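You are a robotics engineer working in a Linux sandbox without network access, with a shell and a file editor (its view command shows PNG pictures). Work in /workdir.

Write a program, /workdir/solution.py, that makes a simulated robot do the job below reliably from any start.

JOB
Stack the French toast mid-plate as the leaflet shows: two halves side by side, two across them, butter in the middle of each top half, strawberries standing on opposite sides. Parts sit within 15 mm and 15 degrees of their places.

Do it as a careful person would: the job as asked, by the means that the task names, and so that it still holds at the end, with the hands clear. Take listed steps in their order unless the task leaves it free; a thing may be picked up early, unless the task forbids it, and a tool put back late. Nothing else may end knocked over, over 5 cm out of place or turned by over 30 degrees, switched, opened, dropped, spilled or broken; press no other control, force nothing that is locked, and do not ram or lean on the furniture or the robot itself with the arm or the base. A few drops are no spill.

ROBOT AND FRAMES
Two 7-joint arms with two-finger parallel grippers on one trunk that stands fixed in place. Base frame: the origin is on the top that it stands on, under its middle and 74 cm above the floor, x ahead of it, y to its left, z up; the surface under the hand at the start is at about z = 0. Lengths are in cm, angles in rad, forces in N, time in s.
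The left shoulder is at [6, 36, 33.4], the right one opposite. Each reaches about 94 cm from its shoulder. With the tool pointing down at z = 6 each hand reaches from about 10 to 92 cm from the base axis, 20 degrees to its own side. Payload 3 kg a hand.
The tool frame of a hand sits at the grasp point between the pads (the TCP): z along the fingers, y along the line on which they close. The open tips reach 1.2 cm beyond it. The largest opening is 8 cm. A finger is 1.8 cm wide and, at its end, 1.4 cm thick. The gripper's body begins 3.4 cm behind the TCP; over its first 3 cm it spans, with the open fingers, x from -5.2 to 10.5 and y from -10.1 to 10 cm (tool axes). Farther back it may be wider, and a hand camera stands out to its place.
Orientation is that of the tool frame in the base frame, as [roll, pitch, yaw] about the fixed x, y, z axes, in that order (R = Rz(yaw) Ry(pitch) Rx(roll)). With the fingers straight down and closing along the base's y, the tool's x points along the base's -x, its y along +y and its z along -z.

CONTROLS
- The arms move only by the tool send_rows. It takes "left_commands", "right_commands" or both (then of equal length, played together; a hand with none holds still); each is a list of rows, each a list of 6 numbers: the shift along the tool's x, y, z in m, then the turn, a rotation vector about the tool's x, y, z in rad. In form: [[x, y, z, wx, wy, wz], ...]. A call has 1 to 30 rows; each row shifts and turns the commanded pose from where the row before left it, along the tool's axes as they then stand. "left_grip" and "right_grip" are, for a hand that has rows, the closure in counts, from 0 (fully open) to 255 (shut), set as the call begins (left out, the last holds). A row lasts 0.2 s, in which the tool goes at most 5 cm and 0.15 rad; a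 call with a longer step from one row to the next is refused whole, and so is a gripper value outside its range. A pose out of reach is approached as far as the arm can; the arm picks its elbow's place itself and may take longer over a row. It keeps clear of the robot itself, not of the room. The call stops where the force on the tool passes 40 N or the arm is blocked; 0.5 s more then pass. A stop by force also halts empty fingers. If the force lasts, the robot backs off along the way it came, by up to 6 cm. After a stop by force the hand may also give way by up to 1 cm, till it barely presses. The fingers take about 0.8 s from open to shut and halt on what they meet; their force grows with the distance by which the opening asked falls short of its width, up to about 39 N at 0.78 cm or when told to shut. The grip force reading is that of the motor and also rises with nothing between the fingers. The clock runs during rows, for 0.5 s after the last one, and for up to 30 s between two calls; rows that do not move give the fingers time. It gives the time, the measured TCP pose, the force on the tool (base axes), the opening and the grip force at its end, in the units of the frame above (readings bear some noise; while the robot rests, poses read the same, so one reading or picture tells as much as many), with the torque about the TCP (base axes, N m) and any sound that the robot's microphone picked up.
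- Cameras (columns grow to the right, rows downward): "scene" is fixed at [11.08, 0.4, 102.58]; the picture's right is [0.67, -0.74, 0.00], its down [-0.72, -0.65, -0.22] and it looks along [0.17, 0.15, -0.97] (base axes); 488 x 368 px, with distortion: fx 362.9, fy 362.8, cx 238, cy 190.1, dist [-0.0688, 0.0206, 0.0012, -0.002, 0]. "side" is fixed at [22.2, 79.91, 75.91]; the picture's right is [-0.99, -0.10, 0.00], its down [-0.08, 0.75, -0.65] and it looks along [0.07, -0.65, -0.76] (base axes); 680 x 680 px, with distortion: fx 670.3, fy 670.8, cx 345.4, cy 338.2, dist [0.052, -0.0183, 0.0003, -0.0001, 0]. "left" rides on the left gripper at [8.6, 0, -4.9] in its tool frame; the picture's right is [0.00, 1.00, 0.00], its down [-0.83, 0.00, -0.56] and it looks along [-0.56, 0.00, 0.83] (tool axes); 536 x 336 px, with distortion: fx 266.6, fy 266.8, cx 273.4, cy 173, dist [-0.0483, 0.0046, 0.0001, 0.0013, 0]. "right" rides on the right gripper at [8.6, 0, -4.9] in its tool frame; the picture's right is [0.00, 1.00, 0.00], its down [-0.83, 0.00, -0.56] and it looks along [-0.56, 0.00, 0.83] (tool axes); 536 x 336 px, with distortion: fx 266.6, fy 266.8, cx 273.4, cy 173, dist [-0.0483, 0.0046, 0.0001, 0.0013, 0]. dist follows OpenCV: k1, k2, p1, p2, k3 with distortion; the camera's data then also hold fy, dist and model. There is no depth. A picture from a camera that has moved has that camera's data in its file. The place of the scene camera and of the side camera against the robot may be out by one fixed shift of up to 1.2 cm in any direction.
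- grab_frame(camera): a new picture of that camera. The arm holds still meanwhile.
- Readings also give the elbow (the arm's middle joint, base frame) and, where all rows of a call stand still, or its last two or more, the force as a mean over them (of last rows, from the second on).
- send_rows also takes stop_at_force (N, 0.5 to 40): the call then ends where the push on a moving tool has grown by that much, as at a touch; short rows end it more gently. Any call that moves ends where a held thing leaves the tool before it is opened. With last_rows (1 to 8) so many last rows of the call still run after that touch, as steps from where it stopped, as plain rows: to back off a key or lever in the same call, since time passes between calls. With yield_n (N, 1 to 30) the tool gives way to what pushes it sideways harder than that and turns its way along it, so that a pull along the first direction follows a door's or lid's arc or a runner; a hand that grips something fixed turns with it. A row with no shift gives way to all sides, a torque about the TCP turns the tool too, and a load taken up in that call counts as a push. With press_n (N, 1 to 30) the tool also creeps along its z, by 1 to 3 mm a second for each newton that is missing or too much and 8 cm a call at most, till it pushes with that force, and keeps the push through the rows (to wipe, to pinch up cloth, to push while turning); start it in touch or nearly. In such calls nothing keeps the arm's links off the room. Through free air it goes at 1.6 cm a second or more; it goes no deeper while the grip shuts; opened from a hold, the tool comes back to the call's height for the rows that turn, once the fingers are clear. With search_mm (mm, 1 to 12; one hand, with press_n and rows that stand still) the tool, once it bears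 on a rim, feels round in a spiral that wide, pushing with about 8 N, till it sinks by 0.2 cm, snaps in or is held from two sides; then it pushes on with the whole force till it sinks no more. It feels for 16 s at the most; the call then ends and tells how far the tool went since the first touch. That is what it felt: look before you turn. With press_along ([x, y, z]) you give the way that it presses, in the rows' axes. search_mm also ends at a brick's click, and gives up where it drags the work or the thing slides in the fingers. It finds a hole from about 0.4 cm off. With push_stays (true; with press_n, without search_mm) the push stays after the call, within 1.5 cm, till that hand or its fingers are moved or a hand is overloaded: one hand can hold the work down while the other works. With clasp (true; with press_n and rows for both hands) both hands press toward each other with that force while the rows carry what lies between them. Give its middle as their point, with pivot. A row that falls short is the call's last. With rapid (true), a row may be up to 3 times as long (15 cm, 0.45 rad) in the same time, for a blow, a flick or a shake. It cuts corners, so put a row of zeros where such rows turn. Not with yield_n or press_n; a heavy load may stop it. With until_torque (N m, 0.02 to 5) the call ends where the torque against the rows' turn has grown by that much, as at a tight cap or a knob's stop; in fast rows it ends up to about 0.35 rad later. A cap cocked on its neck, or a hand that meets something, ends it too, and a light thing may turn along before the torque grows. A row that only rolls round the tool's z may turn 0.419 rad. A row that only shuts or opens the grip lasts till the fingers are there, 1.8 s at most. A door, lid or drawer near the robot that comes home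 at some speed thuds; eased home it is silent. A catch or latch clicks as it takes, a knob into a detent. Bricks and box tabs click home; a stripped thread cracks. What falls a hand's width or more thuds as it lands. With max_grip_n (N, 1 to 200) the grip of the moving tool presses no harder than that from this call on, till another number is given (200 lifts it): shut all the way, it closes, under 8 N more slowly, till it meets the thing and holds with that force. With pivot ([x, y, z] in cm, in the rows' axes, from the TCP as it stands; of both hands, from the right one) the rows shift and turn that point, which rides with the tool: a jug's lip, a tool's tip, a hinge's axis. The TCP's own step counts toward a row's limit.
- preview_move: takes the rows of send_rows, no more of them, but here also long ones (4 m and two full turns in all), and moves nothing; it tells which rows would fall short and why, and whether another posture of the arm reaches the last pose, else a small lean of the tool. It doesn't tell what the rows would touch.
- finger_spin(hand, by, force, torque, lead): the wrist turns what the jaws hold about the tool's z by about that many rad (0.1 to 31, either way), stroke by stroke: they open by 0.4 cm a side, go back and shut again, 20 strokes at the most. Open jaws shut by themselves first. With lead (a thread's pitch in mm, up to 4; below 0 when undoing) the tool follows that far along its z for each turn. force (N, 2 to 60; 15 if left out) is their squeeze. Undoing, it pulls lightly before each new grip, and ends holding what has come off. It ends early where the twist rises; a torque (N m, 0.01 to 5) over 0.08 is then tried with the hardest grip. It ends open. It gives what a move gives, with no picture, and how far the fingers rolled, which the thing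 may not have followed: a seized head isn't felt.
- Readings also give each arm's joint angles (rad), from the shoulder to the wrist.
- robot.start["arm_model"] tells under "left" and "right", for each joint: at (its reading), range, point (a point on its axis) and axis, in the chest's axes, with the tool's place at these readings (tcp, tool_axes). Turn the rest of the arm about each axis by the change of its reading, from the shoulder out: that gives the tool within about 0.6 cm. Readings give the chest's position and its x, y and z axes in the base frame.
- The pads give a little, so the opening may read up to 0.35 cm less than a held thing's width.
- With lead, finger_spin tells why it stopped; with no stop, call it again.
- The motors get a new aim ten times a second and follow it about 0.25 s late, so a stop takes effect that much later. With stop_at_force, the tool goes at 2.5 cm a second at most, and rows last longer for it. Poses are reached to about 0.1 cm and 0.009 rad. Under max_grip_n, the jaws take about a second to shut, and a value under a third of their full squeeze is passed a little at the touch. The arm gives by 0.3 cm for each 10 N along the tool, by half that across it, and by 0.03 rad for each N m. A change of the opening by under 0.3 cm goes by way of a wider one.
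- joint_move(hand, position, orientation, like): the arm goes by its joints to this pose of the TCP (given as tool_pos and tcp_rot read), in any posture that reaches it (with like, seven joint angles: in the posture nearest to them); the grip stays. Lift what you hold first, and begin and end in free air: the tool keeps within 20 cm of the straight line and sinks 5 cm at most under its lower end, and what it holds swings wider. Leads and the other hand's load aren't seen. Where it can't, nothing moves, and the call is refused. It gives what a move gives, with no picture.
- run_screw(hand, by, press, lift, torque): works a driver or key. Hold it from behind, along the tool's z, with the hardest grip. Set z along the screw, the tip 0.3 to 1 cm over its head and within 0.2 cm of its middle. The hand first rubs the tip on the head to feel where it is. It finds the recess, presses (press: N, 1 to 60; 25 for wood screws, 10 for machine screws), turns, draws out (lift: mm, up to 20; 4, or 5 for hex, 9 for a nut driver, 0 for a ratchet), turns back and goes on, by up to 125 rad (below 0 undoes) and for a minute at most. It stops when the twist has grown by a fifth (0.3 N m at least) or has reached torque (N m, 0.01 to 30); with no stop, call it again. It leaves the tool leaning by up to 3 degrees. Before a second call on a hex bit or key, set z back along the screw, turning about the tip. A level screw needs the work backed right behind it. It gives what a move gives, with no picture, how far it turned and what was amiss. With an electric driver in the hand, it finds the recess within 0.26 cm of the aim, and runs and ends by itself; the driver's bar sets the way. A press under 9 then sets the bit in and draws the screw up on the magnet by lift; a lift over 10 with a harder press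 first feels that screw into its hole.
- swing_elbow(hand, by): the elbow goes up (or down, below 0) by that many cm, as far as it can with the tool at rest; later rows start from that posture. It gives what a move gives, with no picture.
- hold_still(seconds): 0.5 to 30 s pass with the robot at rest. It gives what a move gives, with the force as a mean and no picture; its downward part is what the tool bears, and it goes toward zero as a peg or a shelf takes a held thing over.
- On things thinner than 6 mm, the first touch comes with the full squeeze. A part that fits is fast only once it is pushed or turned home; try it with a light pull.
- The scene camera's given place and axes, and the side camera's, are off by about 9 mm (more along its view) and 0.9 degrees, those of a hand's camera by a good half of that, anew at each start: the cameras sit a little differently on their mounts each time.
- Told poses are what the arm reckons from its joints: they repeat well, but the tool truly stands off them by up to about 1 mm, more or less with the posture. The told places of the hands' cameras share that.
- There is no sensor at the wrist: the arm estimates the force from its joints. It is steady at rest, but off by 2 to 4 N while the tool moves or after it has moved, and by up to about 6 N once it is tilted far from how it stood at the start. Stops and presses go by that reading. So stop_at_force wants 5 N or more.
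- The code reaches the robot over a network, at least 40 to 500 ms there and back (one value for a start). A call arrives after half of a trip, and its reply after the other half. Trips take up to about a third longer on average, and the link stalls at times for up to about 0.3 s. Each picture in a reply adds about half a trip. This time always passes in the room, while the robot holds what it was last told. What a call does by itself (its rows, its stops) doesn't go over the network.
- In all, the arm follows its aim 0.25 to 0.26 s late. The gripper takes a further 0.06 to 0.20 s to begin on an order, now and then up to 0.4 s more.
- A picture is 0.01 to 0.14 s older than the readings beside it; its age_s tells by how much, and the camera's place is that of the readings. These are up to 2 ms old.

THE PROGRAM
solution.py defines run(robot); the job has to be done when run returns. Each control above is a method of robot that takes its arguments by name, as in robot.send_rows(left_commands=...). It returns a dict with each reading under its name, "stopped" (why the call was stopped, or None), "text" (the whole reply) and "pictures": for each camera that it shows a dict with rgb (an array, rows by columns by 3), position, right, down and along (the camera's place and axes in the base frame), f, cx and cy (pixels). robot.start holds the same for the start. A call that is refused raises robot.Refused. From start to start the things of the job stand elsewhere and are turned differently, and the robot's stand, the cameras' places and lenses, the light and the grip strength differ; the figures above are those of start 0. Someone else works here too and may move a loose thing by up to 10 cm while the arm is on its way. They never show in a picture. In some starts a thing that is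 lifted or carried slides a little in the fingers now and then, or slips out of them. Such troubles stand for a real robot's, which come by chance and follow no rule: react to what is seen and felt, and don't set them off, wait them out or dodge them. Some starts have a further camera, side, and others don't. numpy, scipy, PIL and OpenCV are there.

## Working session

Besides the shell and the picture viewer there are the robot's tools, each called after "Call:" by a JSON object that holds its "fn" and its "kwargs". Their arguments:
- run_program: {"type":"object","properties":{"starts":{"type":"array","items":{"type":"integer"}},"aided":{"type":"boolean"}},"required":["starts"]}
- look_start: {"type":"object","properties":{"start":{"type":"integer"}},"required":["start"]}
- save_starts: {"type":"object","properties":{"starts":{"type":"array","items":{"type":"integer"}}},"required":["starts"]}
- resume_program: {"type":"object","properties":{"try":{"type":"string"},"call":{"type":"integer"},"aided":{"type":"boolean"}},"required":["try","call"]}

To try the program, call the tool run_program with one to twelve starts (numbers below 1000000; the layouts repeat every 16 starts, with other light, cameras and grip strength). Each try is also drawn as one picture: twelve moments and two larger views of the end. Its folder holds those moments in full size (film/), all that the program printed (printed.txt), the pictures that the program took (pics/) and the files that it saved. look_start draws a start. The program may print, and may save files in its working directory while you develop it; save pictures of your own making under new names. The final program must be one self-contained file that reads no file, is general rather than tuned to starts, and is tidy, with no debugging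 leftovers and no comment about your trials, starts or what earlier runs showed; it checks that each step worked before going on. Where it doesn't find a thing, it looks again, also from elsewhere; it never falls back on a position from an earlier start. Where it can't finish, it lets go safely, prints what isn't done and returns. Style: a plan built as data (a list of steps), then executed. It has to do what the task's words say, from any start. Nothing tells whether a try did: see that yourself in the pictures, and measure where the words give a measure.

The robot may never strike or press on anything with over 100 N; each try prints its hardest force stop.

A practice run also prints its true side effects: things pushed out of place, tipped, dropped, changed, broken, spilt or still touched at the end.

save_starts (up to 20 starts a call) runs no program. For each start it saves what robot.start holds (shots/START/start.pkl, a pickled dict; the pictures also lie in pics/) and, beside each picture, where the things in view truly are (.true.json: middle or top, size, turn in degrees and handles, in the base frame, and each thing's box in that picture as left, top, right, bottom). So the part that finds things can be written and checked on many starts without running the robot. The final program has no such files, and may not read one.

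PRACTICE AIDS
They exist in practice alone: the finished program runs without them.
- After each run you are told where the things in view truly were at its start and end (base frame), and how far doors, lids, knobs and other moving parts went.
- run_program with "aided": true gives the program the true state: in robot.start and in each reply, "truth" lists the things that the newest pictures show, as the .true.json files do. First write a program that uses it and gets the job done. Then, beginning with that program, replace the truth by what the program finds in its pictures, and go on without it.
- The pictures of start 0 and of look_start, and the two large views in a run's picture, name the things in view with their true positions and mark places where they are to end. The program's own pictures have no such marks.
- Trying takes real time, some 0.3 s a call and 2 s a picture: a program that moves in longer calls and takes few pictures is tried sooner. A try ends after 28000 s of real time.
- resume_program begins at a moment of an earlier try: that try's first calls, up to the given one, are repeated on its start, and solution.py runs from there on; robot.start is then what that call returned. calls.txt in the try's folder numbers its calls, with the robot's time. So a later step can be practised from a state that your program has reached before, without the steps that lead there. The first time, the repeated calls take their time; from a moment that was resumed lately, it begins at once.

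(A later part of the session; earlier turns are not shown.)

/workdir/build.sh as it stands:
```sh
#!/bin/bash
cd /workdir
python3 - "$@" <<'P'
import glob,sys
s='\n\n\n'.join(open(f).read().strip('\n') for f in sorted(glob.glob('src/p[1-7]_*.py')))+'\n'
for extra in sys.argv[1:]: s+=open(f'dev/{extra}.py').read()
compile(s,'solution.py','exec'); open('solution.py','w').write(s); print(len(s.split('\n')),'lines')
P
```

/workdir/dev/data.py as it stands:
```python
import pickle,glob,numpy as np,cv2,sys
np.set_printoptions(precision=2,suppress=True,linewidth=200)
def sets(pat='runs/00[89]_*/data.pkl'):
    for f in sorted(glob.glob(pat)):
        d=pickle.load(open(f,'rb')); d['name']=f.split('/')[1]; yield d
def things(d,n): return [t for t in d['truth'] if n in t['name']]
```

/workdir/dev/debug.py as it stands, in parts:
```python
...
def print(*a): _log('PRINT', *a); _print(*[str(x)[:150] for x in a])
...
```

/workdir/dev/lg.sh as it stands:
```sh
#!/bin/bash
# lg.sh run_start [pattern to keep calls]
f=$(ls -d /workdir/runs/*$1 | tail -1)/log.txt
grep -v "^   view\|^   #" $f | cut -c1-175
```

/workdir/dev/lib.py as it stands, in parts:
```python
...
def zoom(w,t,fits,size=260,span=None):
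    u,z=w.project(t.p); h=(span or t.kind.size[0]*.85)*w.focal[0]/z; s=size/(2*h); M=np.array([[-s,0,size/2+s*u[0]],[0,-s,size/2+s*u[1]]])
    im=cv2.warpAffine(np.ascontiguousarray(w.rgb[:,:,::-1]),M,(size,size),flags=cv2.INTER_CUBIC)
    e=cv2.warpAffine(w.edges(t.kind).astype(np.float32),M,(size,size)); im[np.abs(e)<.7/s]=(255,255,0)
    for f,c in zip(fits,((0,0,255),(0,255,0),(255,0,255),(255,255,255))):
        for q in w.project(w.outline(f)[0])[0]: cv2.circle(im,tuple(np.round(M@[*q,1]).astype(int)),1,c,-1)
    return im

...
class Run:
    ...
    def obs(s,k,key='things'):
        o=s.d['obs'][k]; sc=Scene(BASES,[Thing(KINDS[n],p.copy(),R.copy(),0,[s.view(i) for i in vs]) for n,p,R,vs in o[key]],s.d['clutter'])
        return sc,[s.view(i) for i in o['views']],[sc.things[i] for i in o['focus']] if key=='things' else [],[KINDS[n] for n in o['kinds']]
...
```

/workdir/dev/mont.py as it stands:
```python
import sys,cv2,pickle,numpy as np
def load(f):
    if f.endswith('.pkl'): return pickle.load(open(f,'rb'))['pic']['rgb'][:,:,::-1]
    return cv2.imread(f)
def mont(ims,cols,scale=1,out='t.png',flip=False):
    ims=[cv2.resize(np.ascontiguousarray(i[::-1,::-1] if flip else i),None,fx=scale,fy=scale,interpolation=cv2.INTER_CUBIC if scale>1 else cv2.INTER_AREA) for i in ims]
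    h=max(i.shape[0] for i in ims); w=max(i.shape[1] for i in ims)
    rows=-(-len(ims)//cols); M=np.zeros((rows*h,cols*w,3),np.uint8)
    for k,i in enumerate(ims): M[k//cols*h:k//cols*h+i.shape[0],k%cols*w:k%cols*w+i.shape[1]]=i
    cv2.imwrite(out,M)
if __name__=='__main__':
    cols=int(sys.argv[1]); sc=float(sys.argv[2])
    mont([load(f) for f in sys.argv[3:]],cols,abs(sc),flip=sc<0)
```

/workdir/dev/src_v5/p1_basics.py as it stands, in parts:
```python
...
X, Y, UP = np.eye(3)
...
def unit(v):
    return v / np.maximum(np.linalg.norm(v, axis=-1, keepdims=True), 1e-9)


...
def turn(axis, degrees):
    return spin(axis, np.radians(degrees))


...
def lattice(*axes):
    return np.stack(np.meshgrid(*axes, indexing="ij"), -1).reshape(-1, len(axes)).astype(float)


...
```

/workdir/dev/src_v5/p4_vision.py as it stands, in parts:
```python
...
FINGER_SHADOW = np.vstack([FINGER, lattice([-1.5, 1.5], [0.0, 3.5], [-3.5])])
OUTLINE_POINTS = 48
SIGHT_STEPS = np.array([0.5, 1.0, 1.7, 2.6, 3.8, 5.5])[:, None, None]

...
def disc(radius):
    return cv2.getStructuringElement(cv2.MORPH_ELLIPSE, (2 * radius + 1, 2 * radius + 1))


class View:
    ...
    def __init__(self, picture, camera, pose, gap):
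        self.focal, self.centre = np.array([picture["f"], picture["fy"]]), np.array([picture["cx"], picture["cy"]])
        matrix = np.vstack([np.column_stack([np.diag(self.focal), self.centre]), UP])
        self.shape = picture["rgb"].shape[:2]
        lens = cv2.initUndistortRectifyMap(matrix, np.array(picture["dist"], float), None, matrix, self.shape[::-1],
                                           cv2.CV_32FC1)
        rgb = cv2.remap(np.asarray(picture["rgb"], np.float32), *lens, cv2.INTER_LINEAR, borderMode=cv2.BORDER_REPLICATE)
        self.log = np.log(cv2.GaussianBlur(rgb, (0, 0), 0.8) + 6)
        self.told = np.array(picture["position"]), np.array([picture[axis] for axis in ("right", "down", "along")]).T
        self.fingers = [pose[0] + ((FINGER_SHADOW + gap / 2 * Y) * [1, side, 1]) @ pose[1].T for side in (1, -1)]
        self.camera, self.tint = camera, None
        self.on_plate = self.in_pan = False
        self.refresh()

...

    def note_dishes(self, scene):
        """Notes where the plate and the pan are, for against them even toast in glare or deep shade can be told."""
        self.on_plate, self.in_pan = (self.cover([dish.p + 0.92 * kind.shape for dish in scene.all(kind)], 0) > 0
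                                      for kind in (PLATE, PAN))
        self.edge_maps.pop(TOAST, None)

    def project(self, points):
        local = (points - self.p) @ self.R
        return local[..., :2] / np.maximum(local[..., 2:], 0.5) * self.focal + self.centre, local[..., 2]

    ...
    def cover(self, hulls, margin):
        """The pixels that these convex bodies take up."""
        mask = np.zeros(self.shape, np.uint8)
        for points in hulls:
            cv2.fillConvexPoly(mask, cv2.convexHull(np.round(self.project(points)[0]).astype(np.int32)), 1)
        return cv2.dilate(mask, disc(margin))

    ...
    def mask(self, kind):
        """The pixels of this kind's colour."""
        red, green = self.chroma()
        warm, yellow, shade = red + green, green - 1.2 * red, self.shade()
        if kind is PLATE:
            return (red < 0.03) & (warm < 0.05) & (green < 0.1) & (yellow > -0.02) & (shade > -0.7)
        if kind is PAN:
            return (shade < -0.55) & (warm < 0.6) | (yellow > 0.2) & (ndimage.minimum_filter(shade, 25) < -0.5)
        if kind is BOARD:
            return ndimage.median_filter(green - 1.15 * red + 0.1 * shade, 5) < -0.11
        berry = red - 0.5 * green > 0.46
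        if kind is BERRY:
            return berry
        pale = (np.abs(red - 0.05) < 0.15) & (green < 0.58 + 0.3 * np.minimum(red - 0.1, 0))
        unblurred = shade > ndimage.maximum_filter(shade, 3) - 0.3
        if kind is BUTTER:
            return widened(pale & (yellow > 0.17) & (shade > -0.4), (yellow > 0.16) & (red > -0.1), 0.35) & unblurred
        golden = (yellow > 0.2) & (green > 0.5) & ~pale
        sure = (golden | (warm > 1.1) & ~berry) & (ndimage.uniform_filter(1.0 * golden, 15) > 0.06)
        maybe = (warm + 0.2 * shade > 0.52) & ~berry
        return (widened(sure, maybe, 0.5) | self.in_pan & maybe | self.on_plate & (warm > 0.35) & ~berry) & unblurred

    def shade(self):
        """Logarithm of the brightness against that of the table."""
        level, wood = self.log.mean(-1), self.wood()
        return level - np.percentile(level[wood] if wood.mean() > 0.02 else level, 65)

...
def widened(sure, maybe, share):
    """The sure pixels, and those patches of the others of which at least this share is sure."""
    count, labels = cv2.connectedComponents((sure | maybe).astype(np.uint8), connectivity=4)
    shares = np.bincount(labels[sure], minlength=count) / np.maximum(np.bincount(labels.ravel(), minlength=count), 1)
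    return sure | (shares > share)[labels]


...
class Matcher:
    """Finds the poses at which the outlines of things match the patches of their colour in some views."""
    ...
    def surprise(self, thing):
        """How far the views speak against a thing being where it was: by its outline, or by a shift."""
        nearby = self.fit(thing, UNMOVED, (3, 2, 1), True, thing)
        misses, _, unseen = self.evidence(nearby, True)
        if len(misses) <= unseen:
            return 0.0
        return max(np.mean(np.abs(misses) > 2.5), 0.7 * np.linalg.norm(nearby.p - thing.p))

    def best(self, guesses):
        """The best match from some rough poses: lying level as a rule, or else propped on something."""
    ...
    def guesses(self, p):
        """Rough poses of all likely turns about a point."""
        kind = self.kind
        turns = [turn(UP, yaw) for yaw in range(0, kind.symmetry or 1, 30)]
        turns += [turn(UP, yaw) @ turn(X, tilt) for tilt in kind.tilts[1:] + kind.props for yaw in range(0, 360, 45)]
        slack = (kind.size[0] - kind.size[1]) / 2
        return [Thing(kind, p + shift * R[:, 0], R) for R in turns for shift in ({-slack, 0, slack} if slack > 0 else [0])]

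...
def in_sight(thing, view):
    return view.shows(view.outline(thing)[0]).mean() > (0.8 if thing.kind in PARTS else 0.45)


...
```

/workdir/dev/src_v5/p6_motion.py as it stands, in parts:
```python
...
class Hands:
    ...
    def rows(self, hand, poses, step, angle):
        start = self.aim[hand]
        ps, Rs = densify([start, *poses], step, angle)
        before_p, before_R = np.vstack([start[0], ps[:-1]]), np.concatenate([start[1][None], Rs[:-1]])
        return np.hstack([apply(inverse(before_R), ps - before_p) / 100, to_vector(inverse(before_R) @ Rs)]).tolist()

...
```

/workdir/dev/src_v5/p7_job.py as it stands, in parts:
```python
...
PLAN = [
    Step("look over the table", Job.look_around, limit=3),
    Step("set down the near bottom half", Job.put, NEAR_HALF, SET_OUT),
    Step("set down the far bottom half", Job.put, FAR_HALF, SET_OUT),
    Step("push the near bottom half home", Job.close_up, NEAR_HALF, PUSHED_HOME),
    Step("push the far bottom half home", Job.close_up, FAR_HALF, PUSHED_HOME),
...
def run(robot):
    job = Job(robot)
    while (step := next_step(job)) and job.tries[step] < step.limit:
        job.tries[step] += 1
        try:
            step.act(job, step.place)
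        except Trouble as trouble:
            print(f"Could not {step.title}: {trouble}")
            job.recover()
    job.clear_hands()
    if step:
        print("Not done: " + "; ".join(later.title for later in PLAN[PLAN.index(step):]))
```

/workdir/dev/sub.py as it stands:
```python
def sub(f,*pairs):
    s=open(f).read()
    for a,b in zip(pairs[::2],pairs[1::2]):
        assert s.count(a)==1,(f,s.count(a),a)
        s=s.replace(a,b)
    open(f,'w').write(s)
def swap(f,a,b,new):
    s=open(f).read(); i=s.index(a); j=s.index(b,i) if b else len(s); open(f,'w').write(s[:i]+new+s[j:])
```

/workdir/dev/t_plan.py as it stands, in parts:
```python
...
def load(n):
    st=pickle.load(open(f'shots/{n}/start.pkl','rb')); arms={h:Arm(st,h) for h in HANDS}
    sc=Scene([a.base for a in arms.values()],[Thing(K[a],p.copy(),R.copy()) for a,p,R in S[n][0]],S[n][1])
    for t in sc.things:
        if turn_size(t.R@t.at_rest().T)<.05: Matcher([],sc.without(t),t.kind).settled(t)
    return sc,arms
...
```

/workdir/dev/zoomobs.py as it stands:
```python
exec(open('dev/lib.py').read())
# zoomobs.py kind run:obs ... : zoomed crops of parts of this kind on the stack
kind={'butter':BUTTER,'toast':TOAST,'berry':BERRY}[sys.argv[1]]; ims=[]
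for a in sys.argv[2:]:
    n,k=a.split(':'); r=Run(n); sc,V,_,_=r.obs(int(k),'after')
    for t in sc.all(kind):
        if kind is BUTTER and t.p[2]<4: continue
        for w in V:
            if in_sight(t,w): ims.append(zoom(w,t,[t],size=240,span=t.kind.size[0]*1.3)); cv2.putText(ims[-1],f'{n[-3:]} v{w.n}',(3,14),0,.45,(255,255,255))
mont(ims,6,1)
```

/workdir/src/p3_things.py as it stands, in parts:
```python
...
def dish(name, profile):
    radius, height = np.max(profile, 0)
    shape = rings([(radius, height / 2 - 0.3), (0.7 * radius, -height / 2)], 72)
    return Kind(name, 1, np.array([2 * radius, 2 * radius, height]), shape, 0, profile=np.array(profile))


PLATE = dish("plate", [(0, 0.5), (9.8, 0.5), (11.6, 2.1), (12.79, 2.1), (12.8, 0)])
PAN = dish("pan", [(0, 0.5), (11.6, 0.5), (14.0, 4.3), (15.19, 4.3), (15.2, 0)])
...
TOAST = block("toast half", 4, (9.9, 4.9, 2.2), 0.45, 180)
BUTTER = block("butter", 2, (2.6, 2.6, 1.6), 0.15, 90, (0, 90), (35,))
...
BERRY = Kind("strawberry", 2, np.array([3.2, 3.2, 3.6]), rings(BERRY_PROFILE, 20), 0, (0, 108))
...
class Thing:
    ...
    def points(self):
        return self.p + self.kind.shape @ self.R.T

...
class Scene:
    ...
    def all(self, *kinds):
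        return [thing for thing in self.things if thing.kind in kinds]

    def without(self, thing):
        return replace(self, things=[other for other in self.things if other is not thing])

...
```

View /workdir/t.png

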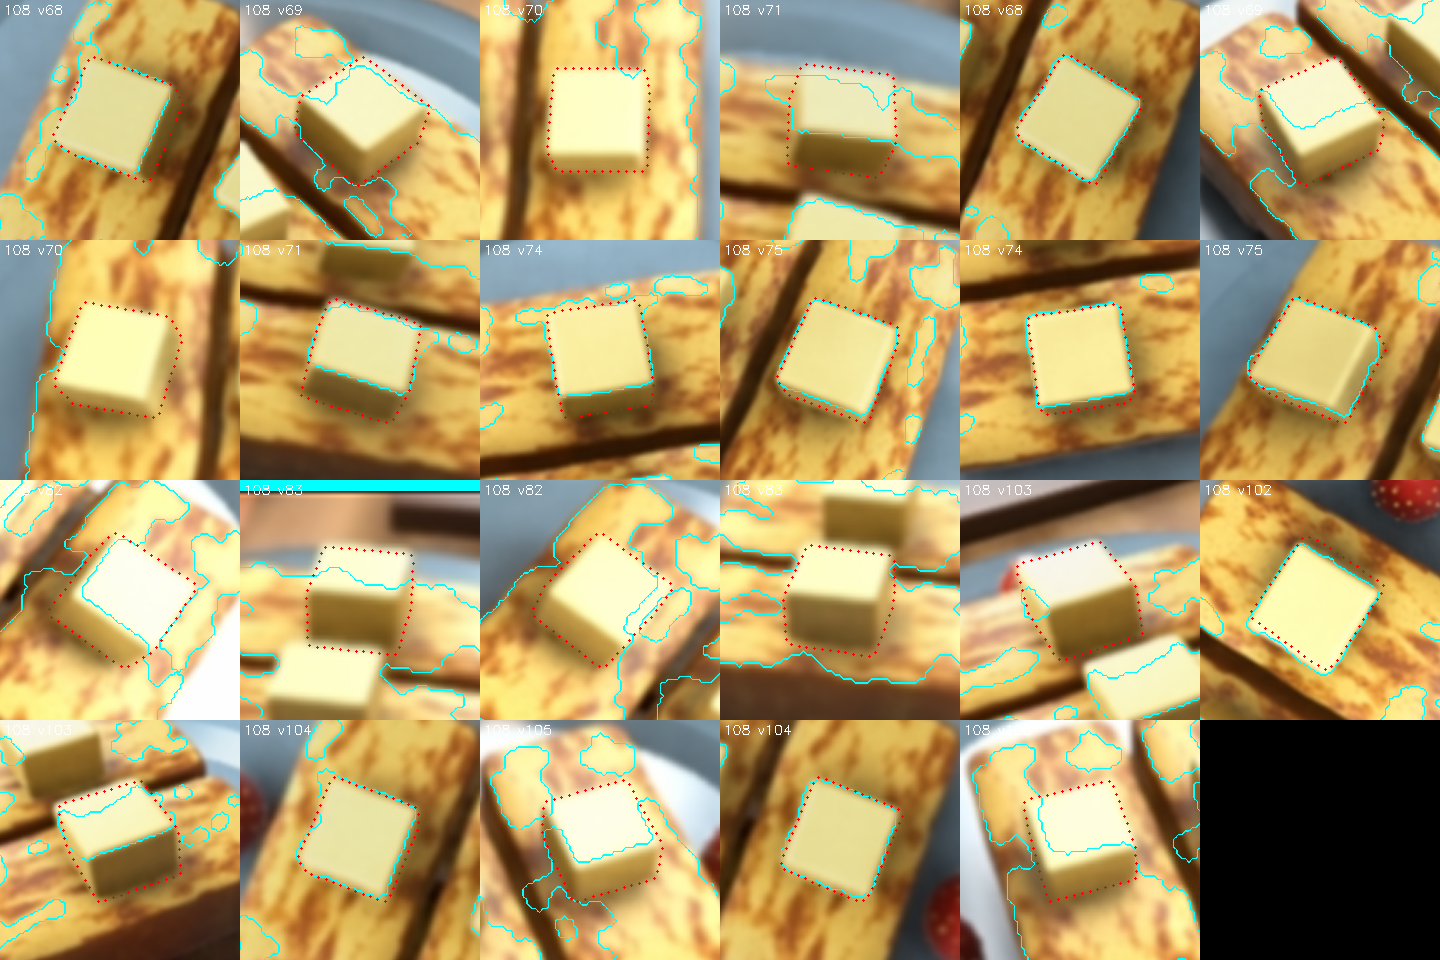

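```bash
cd /workdir && cat > dev/bt_data.py <<'P'
exec(open('dev/lib.py').read())
# gathers the views that show butter on the stack: dev/bt.pkl
out=[]
for d in sorted(glob.glob('runs/*/run.pkl')):
    n=d.split('/')[1]
    if int(n[:3])<14 or int(n[:3]) in (17,18): continue
    r=Run(n); O=r.d['obs']
    if not O or 'after' not in O[-1]: continue
    for k,o in enumerate(O):
        if 'after' not in o or 'butter' not in o['kinds']: continue
        if not any(a=='butter' and p[2]>5 for a,p,R,_ in o['after']): continue
        out.append((n,k,o['views'],[i for i,t in enumerate(o['things']) if t[0]=='butter' and t[1][2]>5 and i in o['focus']]))
pickle.dump(out,open('dev/bt.pkl','wb')); print(len(out),len({o[0] for o in out}),sum(len(o[2]) for o in out),sum(len(o[2]) for o in out if o[3]))
P
python3 dev/bt_data.py; cat > dev/bt_scatter.py <<'P'
exec(open('dev/lib.py').read())
B=pickle.load(open('dev/bt.pkl','rb')); rows=[]; last=None; crops=[]
for n,k,vs,foc in B:
    if n!=last: r=Run(n); last=n
    sc,V,_,_=r.obs(k,'after')
    for w in V:
        for t in sc.all(BUTTER):
            if t.p[2]<5 or not in_sight(t,w) or np.linalg.norm(w.p-t.p)>40: continue
            u,z=w.project(t.p+.8*UP)
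            top=w.cover([t.p+lattice([-.9,.9],[-.9,.9],[.8])@turn(UP,t.yaw).T],0)>0
            toast=(w.cover([s.p+lattice([-4.2,4.2],[-1.9,1.9],[1.1])@turn(UP,s.yaw).T for s in sc.all(TOAST) if s.p[2]>3],0)>0)&(w.cover([b.points() for b in sc.all(BUTTER,BERRY)],4)==0)&(w.blocked==0)
            top&=w.blocked==0
            if top.sum()<30 or toast.sum()<100: continue
            rows.append(dict(n=n,v=w.n,foc=bool(foc),elev=np.degrees(np.arcsin(unit(w.p-t.p)[2])),top=w.log[top][::5],toast=w.log[toast][::11],tint=w.tint))
pickle.dump(rows,open('dev/bt_px.pkl','wb')); print(len(rows))
P
python3 dev/bt_scatter.py; python3 -c "import matplotlib; print(matplotlib.__version__)"
```

```text
236 24 520 144
393Traceback (most recent call last):
  File "<string>", line 1, in <module>
    import matplotlib; print(matplotlib.__version__)
    ^^^^^^^^^^^^^^^^^
ModuleNotFoundError: No module named 'matplotlib'
```

```bash
cd /workdir && cat > dev/bt_plot.py <<'P'
import pickle,numpy as np,cv2
R=pickle.load(open('dev/bt_px.pkl','rb'))
def feats(L,t): return dict(r=L[:,0],g=L[:,1],b=L[:,2],red=L[:,0]-L[:,1]-t[0],green=L[:,1]-L[:,2]-t[1],rawred=L[:,0]-L[:,1],rawgreen=L[:,1]-L[:,2])
def plot(a,b,ra,rb,S=480):
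    im=np.zeros((S,S,3),np.float32)
    for r in R:
        for ch,k in((2,'toast'),(1,'top')):
            f=feats(r[k],r['tint']); x=np.clip((f[a]-ra[0])/(ra[1]-ra[0])*S,0,S-1).astype(int); y=np.clip((rb[1]-f[b])/(rb[1]-rb[0])*S,0,S-1).astype(int)
            np.add.at(im[:,:,ch],(y,x),100/len(x))
    im=np.clip(np.sqrt(cv2.GaussianBlur(im,(0,0),1))*200,0,255).astype(np.uint8)
    for v in np.arange(np.ceil(ra[0]*5)/5,ra[1],.2): x=int((v-ra[0])/(ra[1]-ra[0])*S); im[::4,x]=120; cv2.putText(im,f'{v:.1f}',(x,S-4),0,.4,(255,255,255))
    for v in np.arange(np.ceil(rb[0]*5)/5,rb[1],.2): y=min(int((rb[1]-v)/(rb[1]-rb[0])*S),S-1); im[y,::4]=120; cv2.putText(im,f'{v:.1f}',(0,y),0,.4,(255,255,255))
    cv2.putText(im,f'x {a} y {b}',(150,14),0,.5,(255,255,255)); return im
cv2.imwrite('t.png',np.hstack([plot('red','green',(-.2,.5),(-.1,1.1)),plot('g','green',(4.6,5.6),(-.1,1.1)),plot('g','red',(4.6,5.6),(-.2,.5))]))
P
python3 dev/bt_plot.py
```

```text
(no output)
```

View /workdir/t.png

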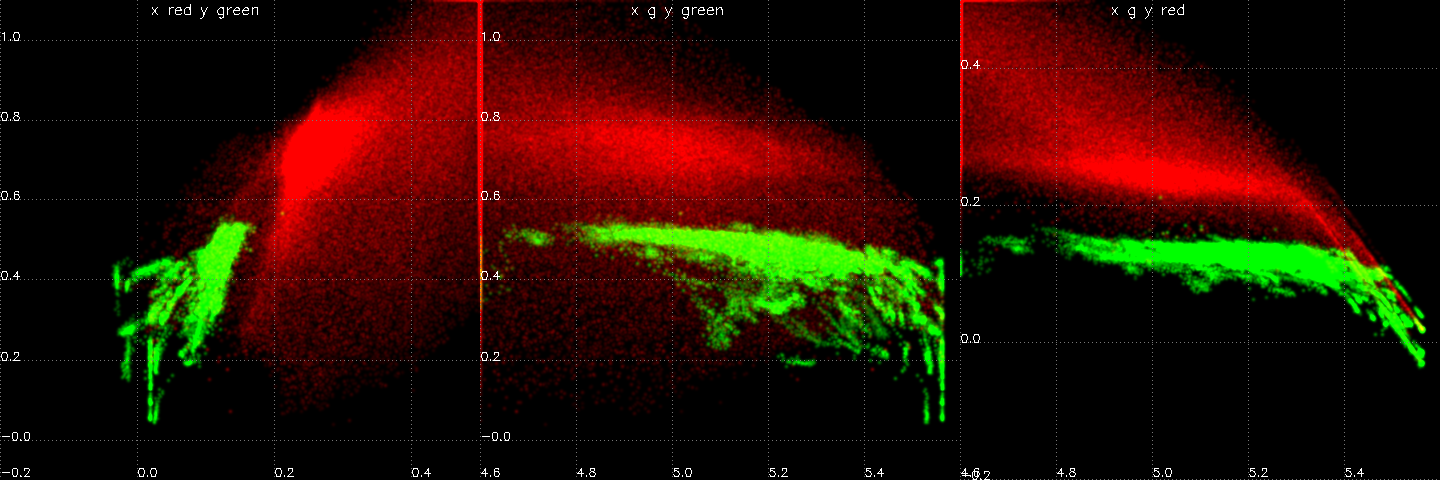

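```bash
cd /workdir && cat > dev/bt_eval.py <<'P'
exec(open('dev/lib.py').read())
# refits stacked butter from the pose at which it truly ended; doubt, shift, surprise per single view
B=pickle.load(open('dev/bt.pkl','rb')); last=None; res=[]; ims=[]; part=int(sys.argv[1]); names=sorted({b[0] for b in B})[part::2]
for n,k,vs,foc in B:
    if n not in names: continue
    if n!=last: r=Run(n); last=n; end=r.obs(len(r.d['obs'])-1,'after')[0]
    sc,V,_,_=r.obs(k,'after')
    for t in sc.all(BUTTER):
        if t.p[2]<5 or not end.all(BUTTER): continue
        g=min(end.all(BUTTER),key=lambda g:np.linalg.norm(g.p-t.p))
        if np.linalg.norm(g.p-t.p)>.6: continue
        W=[w for w in V if in_sight(t,w) and np.linalg.norm(w.p-t.p)<(45 if foc else 29.6)]
        if not W: continue
        M=Matcher(W,sc.without(t),BUTTER); t0=Thing(BUTTER,g.p.copy(),np.eye(3)); s=M.surprise(t0); d=dy=dp=np.nan
        if foc and len(W)>1:
            f=M.best([t0,*M.guesses(t0.p)]); d,dy,dp=f.doubt,(f.yaw+45)%90-45,np.linalg.norm(f.p-g.p)
            if not f.upright: dy=99
        else: f=t0
        res.append((n,k,bool(foc),s,d,dy,dp))
        if s>.3 or d>.36 or abs(dy)>5:
            print(n,k,[w.n for w in W],f'sur {s:.2f} d {d:.2f} dyaw {dy:.0f} dp {dp:.2f}')
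            for w in W[:2]: ims.append(zoom(w,t,[f],size=200,span=3.4)); cv2.putText(ims[-1],f'{n[:3]}_{n[9:]} v{w.n}',(3,14),0,.45,(255,255,255))
pickle.dump((res,ims),open(f'/tmp/bt{part}.pkl','wb'))
P
cat > dev/bt_run.sh <<'P'
cd /workdir; (python3 dev/bt_eval.py 0 & python3 dev/bt_eval.py 1; wait) | sort
python3 - <<'Q'
import pickle,numpy as np,sys; sys.path.insert(0,'dev')
from mont import mont
a,b=(pickle.load(open(f'/tmp/bt{i}.pkl','rb')) for i in (0,1)); R=np.array([r[2:] for r in a[0]+b[0]],float); F=R[~np.isnan(R[:,2])]
np.set_printoptions(precision=2,suppress=True); q=[50,90,97,100]
print(len(R),len(F),'surprise',np.percentile(R[:,1],q),'doubt',np.percentile(F[:,2],q),'yaw',np.percentile(abs(F[:,3]),q),'dp',np.percentile(F[:,4],q))
if a[1]+b[1]: mont((a[1]+b[1])[:35],7,1)
Q
P
time bash dev/bt_run.sh
```

```text
019_start12 61 [101, 102] sur 0.29 d 0.42 dyaw 2 dp 0.13
020_start102 43 [74, 75] sur 0.19 d 0.42 dyaw -4 dp 0.12
020_start102 53 [88, 89] sur 0.50 d 0.54 dyaw -1 dp 0.07
020_start108 41 [68, 69, 70, 71] sur 0.27 d 0.49 dyaw -1 dp 0.08
020_start108 41 [68, 69, 70, 71] sur 0.35 d 0.48 dyaw -10 dp 0.21
020_start108 47 [82] sur 0.46 d nan dyaw nan dp nan
020_start108 47 [82] sur 0.48 d nan dyaw nan dp nan
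020_start108 57 [103] sur 0.73 d nan dyaw nan dp nan
020_start108 59 [104, 105] sur 0.21 d 0.36 dyaw 99 dp 0.61
020_start108 59 [104, 105] sur 0.27 d 0.46 dyaw -2 dp 0.07
020_start97 53 [88, 89] sur 0.22 d 0.37 dyaw -1 dp 0.07
020_start97 53 [88, 89] sur 0.35 d 0.43 dyaw -1 dp 0.02
204 114 surprise [0.06 0.13 0.29 0.73] doubt [0.15 0.27 0.45 0.54] yaw [ 0.84  1.78  3.4  99.  ] dp [0.03 0.09 0.14 0.61]
real	0m24.625s
user	0m46.483s
sys	0m1.336s
```

```bash
cd /workdir && python3 - <<'P'
exec(open('dev/sub.py').read())
sub('src/p4_vision.py','''            return widened(pale & (yellow > 0.17) & (shade > -0.4), (yellow > 0.16) & (red > -0.1), 0.35) & unblurred
''','''            glaring = self.on_plate & (self.log[..., 0] > CLIPPED)
            sure = pale & (yellow > 0.17) & (shade > -0.4) & ~glaring
            tops = self.on_plate & self.even_patches(pale & (red < 0.17) & (red > -0.05) & (green > 0.02) & (shade > 0))
            return widened(sure, (yellow > 0.16) & (red > -0.1) & ~glaring, 0.35) & unblurred | tops
''','''    def shade(self):
''','''    def even_patches(self, among):
        """Those of these pixels that lie in a broad patch of one even colour."""
        slope = np.hypot(*np.gradient(self.log[..., 2]))
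        cores = cv2.morphologyEx((among & (slope < 0.03)).astype(np.uint8), cv2.MORPH_OPEN, disc(5))
        return cv2.dilate(cores, disc(2)) > 0

    def shade(self):
''','''OUTLINE_POINTS = 48
''','''CLIPPED = np.log(250)  # from here on a colour channel is overexposed
OUTLINE_POINTS = 48
''','''        self.edge_maps.pop(TOAST, None)
''','''        self.edge_maps = {kind: edges for kind, edges in self.edge_maps.items() if kind not in (TOAST, BUTTER)}
''')
P
bash dev/bt_run.sh;  python3 dev/zoomobs.py butter 020_start108:41 020_start108:47 020_start108:57 020_start108:59 020_start102:53 020_start97:53 020_start102:43 019_start12:61
```

```text
020_start108 41 [68, 69, 70, 71] sur 0.15 d 0.15 dyaw -12 dp 0.23
204 114 surprise [0.06 0.12 0.16 0.23] doubt [0.15 0.22 0.24 0.34] yaw [ 0.82  1.66  3.26 11.79] dp [0.03 0.09 0.15 0.32]
```

View /workdir/t.png

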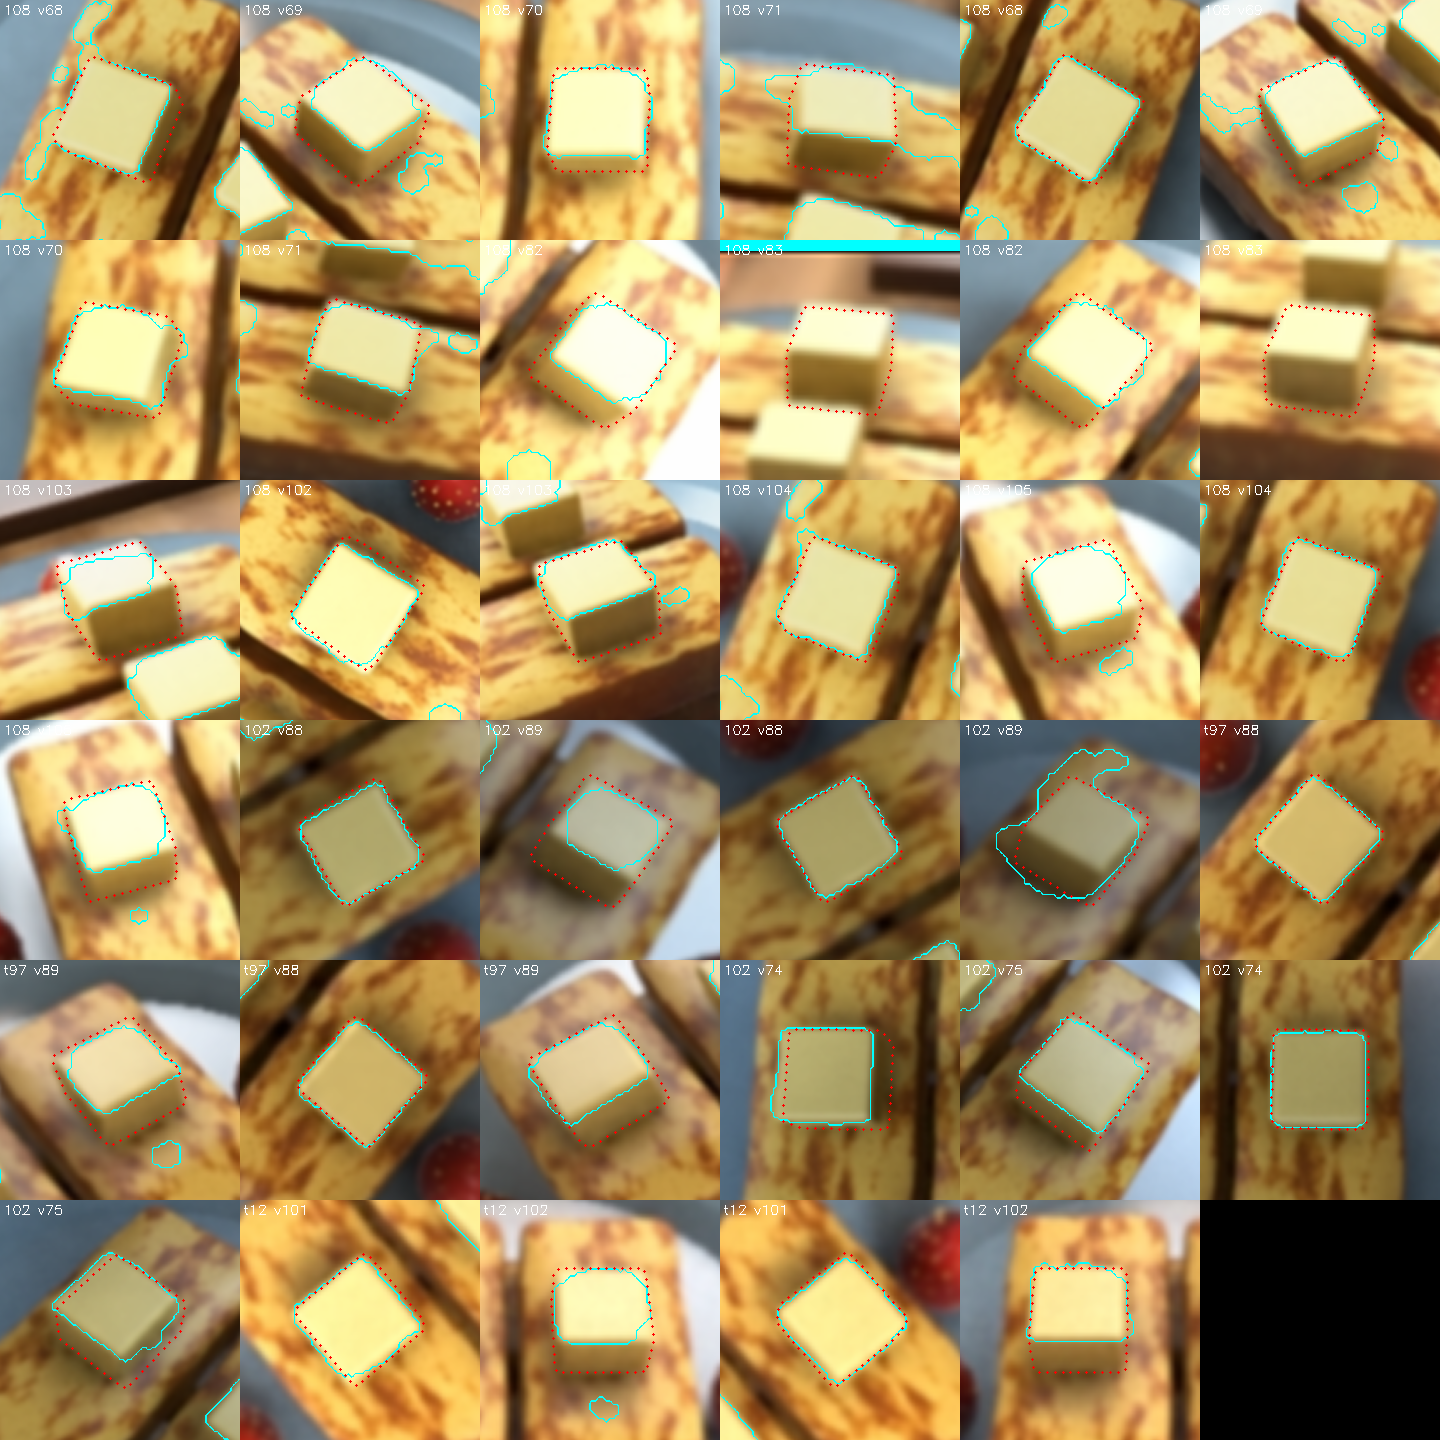

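```bash
cd /workdir && python3 - <<'P'
exec(open('dev/sub.py').read())
sub('src/p4_vision.py','''            glaring = self.on_plate & (self.log[..., 0] > CLIPPED)
            sure = pale & (yellow > 0.17) & (shade > -0.4) & ~glaring
            tops = self.on_plate & self.even_patches(pale & (red < 0.17) & (red > -0.05) & (green > 0.02) & (shade > 0))
''','''            glaring = self.on_stack & (self.log[..., 0] > CLIPPED)  # toast looks like butter there, but is mottled
            sure = pale & (yellow > 0.17) & (shade > -0.4) & ~glaring
            tops = self.even_patches(self.on_stack & pale & (np.abs(red - 0.06) < 0.11) & (green > 0.02) & (shade > -0.1))
''','self.on_plate = self.in_pan = False','self.on_plate = self.in_pan = self.on_stack = False')
swap('src/p4_vision.py','    def note_dishes','    def project','''    def note_backgrounds(self, scene):
        """Notes where the plate, the pan and the stack are, for parts can be told from them even in glare or shade."""
        self.on_plate, self.in_pan = (self.cover([dish.p + 0.92 * kind.shape for dish in scene.all(kind)], 0) > 0
                                      for kind in (PLATE, PAN))
        tops = [half.points() for half in scene.all(TOAST) if half.bottom > 2]
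        self.on_stack = self.cover([np.vstack([points, points + 1.2 * UP]) for points in tops], 2) > 0
        self.edge_maps = {kind: edges for kind, edges in self.edge_maps.items() if kind not in (TOAST, BUTTER)}

''')
P
sed -i 's/note_dishes/note_backgrounds/g' src/*.py dev/lib.py; grep -l note_dishes dev/*.py; bash dev/bt_run.sh; dev/lg.sh 020_start99 | sed -n '/set down the left top half 0/,/set down the left top half 2/p' | head -12; dev/lg.sh 020_start109 | sed -n '/set down the left top half 0/,/push the right top/p'; python3 dev/show.py 020_start109 v52 v53 v56 v57
```

```text
020_start108 41 [68, 69, 70, 71] sur 0.15 d 0.15 dyaw -12 dp 0.23
204 114 surprise [0.06 0.11 0.16 0.23] doubt [0.15 0.22 0.24 0.34] yaw [ 0.82  1.66  3.26 11.79] dp [0.03 0.09 0.15 0.32]
STEP set down the left top half 0 cpu 33 wall 216
  obs 23 fit toast  [28.51 42.71  1.6 ] yaw 44 tilt 0 d 0.12 moved 0.01
  SURPRISE confirm 0.97 [43] seen 38 unseen 10 bad 37 shift [-0.27  0.28 -0.  ] toast  [28.51 42.71  1.6 ] yaw 44 tilt 0 d 0.12
  TROUBLE the toast half does not seem to be where it was
PRINT Could not set down the left top half: the toast half does not seem to be where it was
STEP set down the left top half 1 cpu 36 wall 230
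  SURPRISE inspect 0.93 [44, 45] seen 96 unseen 0 bad 89 shift [-0.27  0.57  0.04] toast  [28.51 42.71  1.6 ] yaw 44 tilt 0 d 0.12
  obs 25 fit toast  [30.71 48.37  1.6 ] yaw 41 tilt 0 d 0.18 moved 6.07
  CARRY left toast half [30.71 48.37  1.6 ] y-139 l-16 gap 6.6/4.90 -> [29.88 14.81  3.8 ] y-180 l-16 tcp [30.84 48.48  2.58] [30.04 14.81  4.86]
  obs 27 fit toast  [29.9  14.75  3.8 ] yaw 0 tilt 0 d 0.31 moved 0.07
STEP push the right top half home 0 cpu 42 wall 271
  obs 29 fit toast  [29.85  7.49  3.8 ] yaw 1 tilt 0 d 0.29 moved 0.01
STEP set down the left top half 0 cpu 38 wall 222
  obs 27 fit toast  [19.33  7.44  1.1 ] yaw 124 tilt 0 d 0.29 moved 0.08
  PUSH left toast half [19.33  7.44  1.1 ] y-146 l8 gap 0.0/0.00 -> [16.5  11.56  1.1 ] y-146 l8 tcp [23.35  1.46  1.76] [20.07  6.25  1.76]
  obs 29 fit toast  [16.6  11.42  1.1 ] yaw 124 tilt 0 d 0.27 moved 0.17
STEP set down the left top half 1 cpu 46 wall 256
  SURPRISE confirm 0.38 [52] seen 48 unseen 0 bad 18 shift [ 0.3  -0.12 -0.17] toast  [16.6  11.42  1.1 ] yaw 124 tilt 0 d 0.27
  SURPRISE confirm 0.50 [53] seen 48 unseen 0 bad 24 shift [ 0.16 -0.18 -0.13] toast  [16.6  11.42  1.1 ] yaw 124 tilt 0 d 0.27
  TROUBLE the toast half does not seem to be where it was
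PRINT Could not set down the left top half: the toast half does not seem to be where it was
STEP set down the left top half 2 cpu 49 wall 270
  obs 31 fit toast  [16.58 11.46  1.1 ] yaw 124 tilt 0 d 0.31 moved 0.05
  SURPRISE confirm 0.30 [56] seen 47 unseen 1 bad 14 shift [ 0.32 -0.13 -0.15] toast  [16.58 11.46  1.1 ] yaw 124 tilt 0 d 0.31
  SURPRISE confirm 0.54 [57] seen 48 unseen 0 bad 26 shift [ 0.2  -0.33 -0.16] toast  [16.58 11.46  1.1 ] yaw 124 tilt 0 d 0.31
  CARRY right toast half [16.58 11.46  1.1 ] y-56 l-8 gap 5.9/4.90 -> [ 31.23 -12.47   3.8 ] y180 l-8 tcp [15.63 12.86  2.09] [ 32.92 -12.47   4.87]
  obs 33 fit toast  [ 31.13 -12.39   3.8 ] yaw 0 tilt 0 d 0.31 moved 0.13
STEP push the right top half home 0 cpu 54 wall 312
```

View /workdir/t.png

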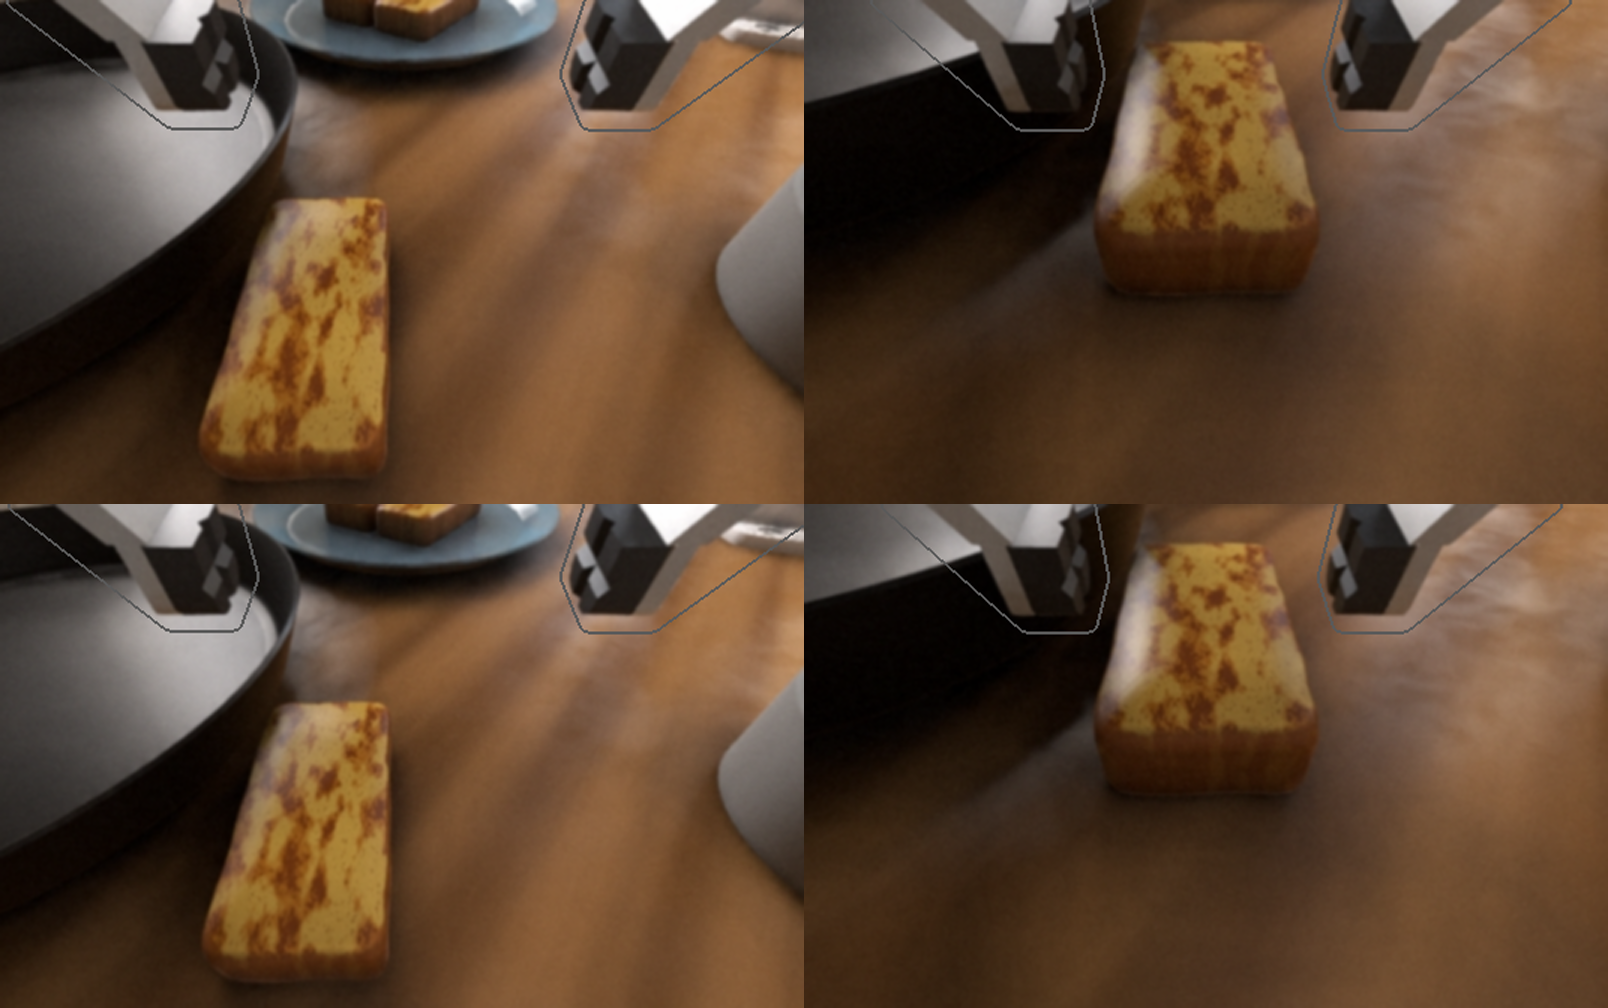

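```bash
cd /workdir && python3 - <<'P'
exec(open('dev/sub.py').read())
sub('src/p7_job.py','''        except Trouble as trouble:
            print(f"Could not {step.title}: {trouble}")
''','''        except (Trouble, robot.Refused) as trouble:
            print(f"Setback in the step '{step.title}': {trouble}")
''','''    if step:
        print("Not done: " + "; ".join(later.title for later in PLAN[PLAN.index(step):]))''','''    if step:
        print("Not done: " + "; ".join(later.title for later in PLAN[PLAN.index(step):]))
    else:
        print("The French toast is stacked.")''')
P
./build.sh debug
```

```text
1780 lines
```

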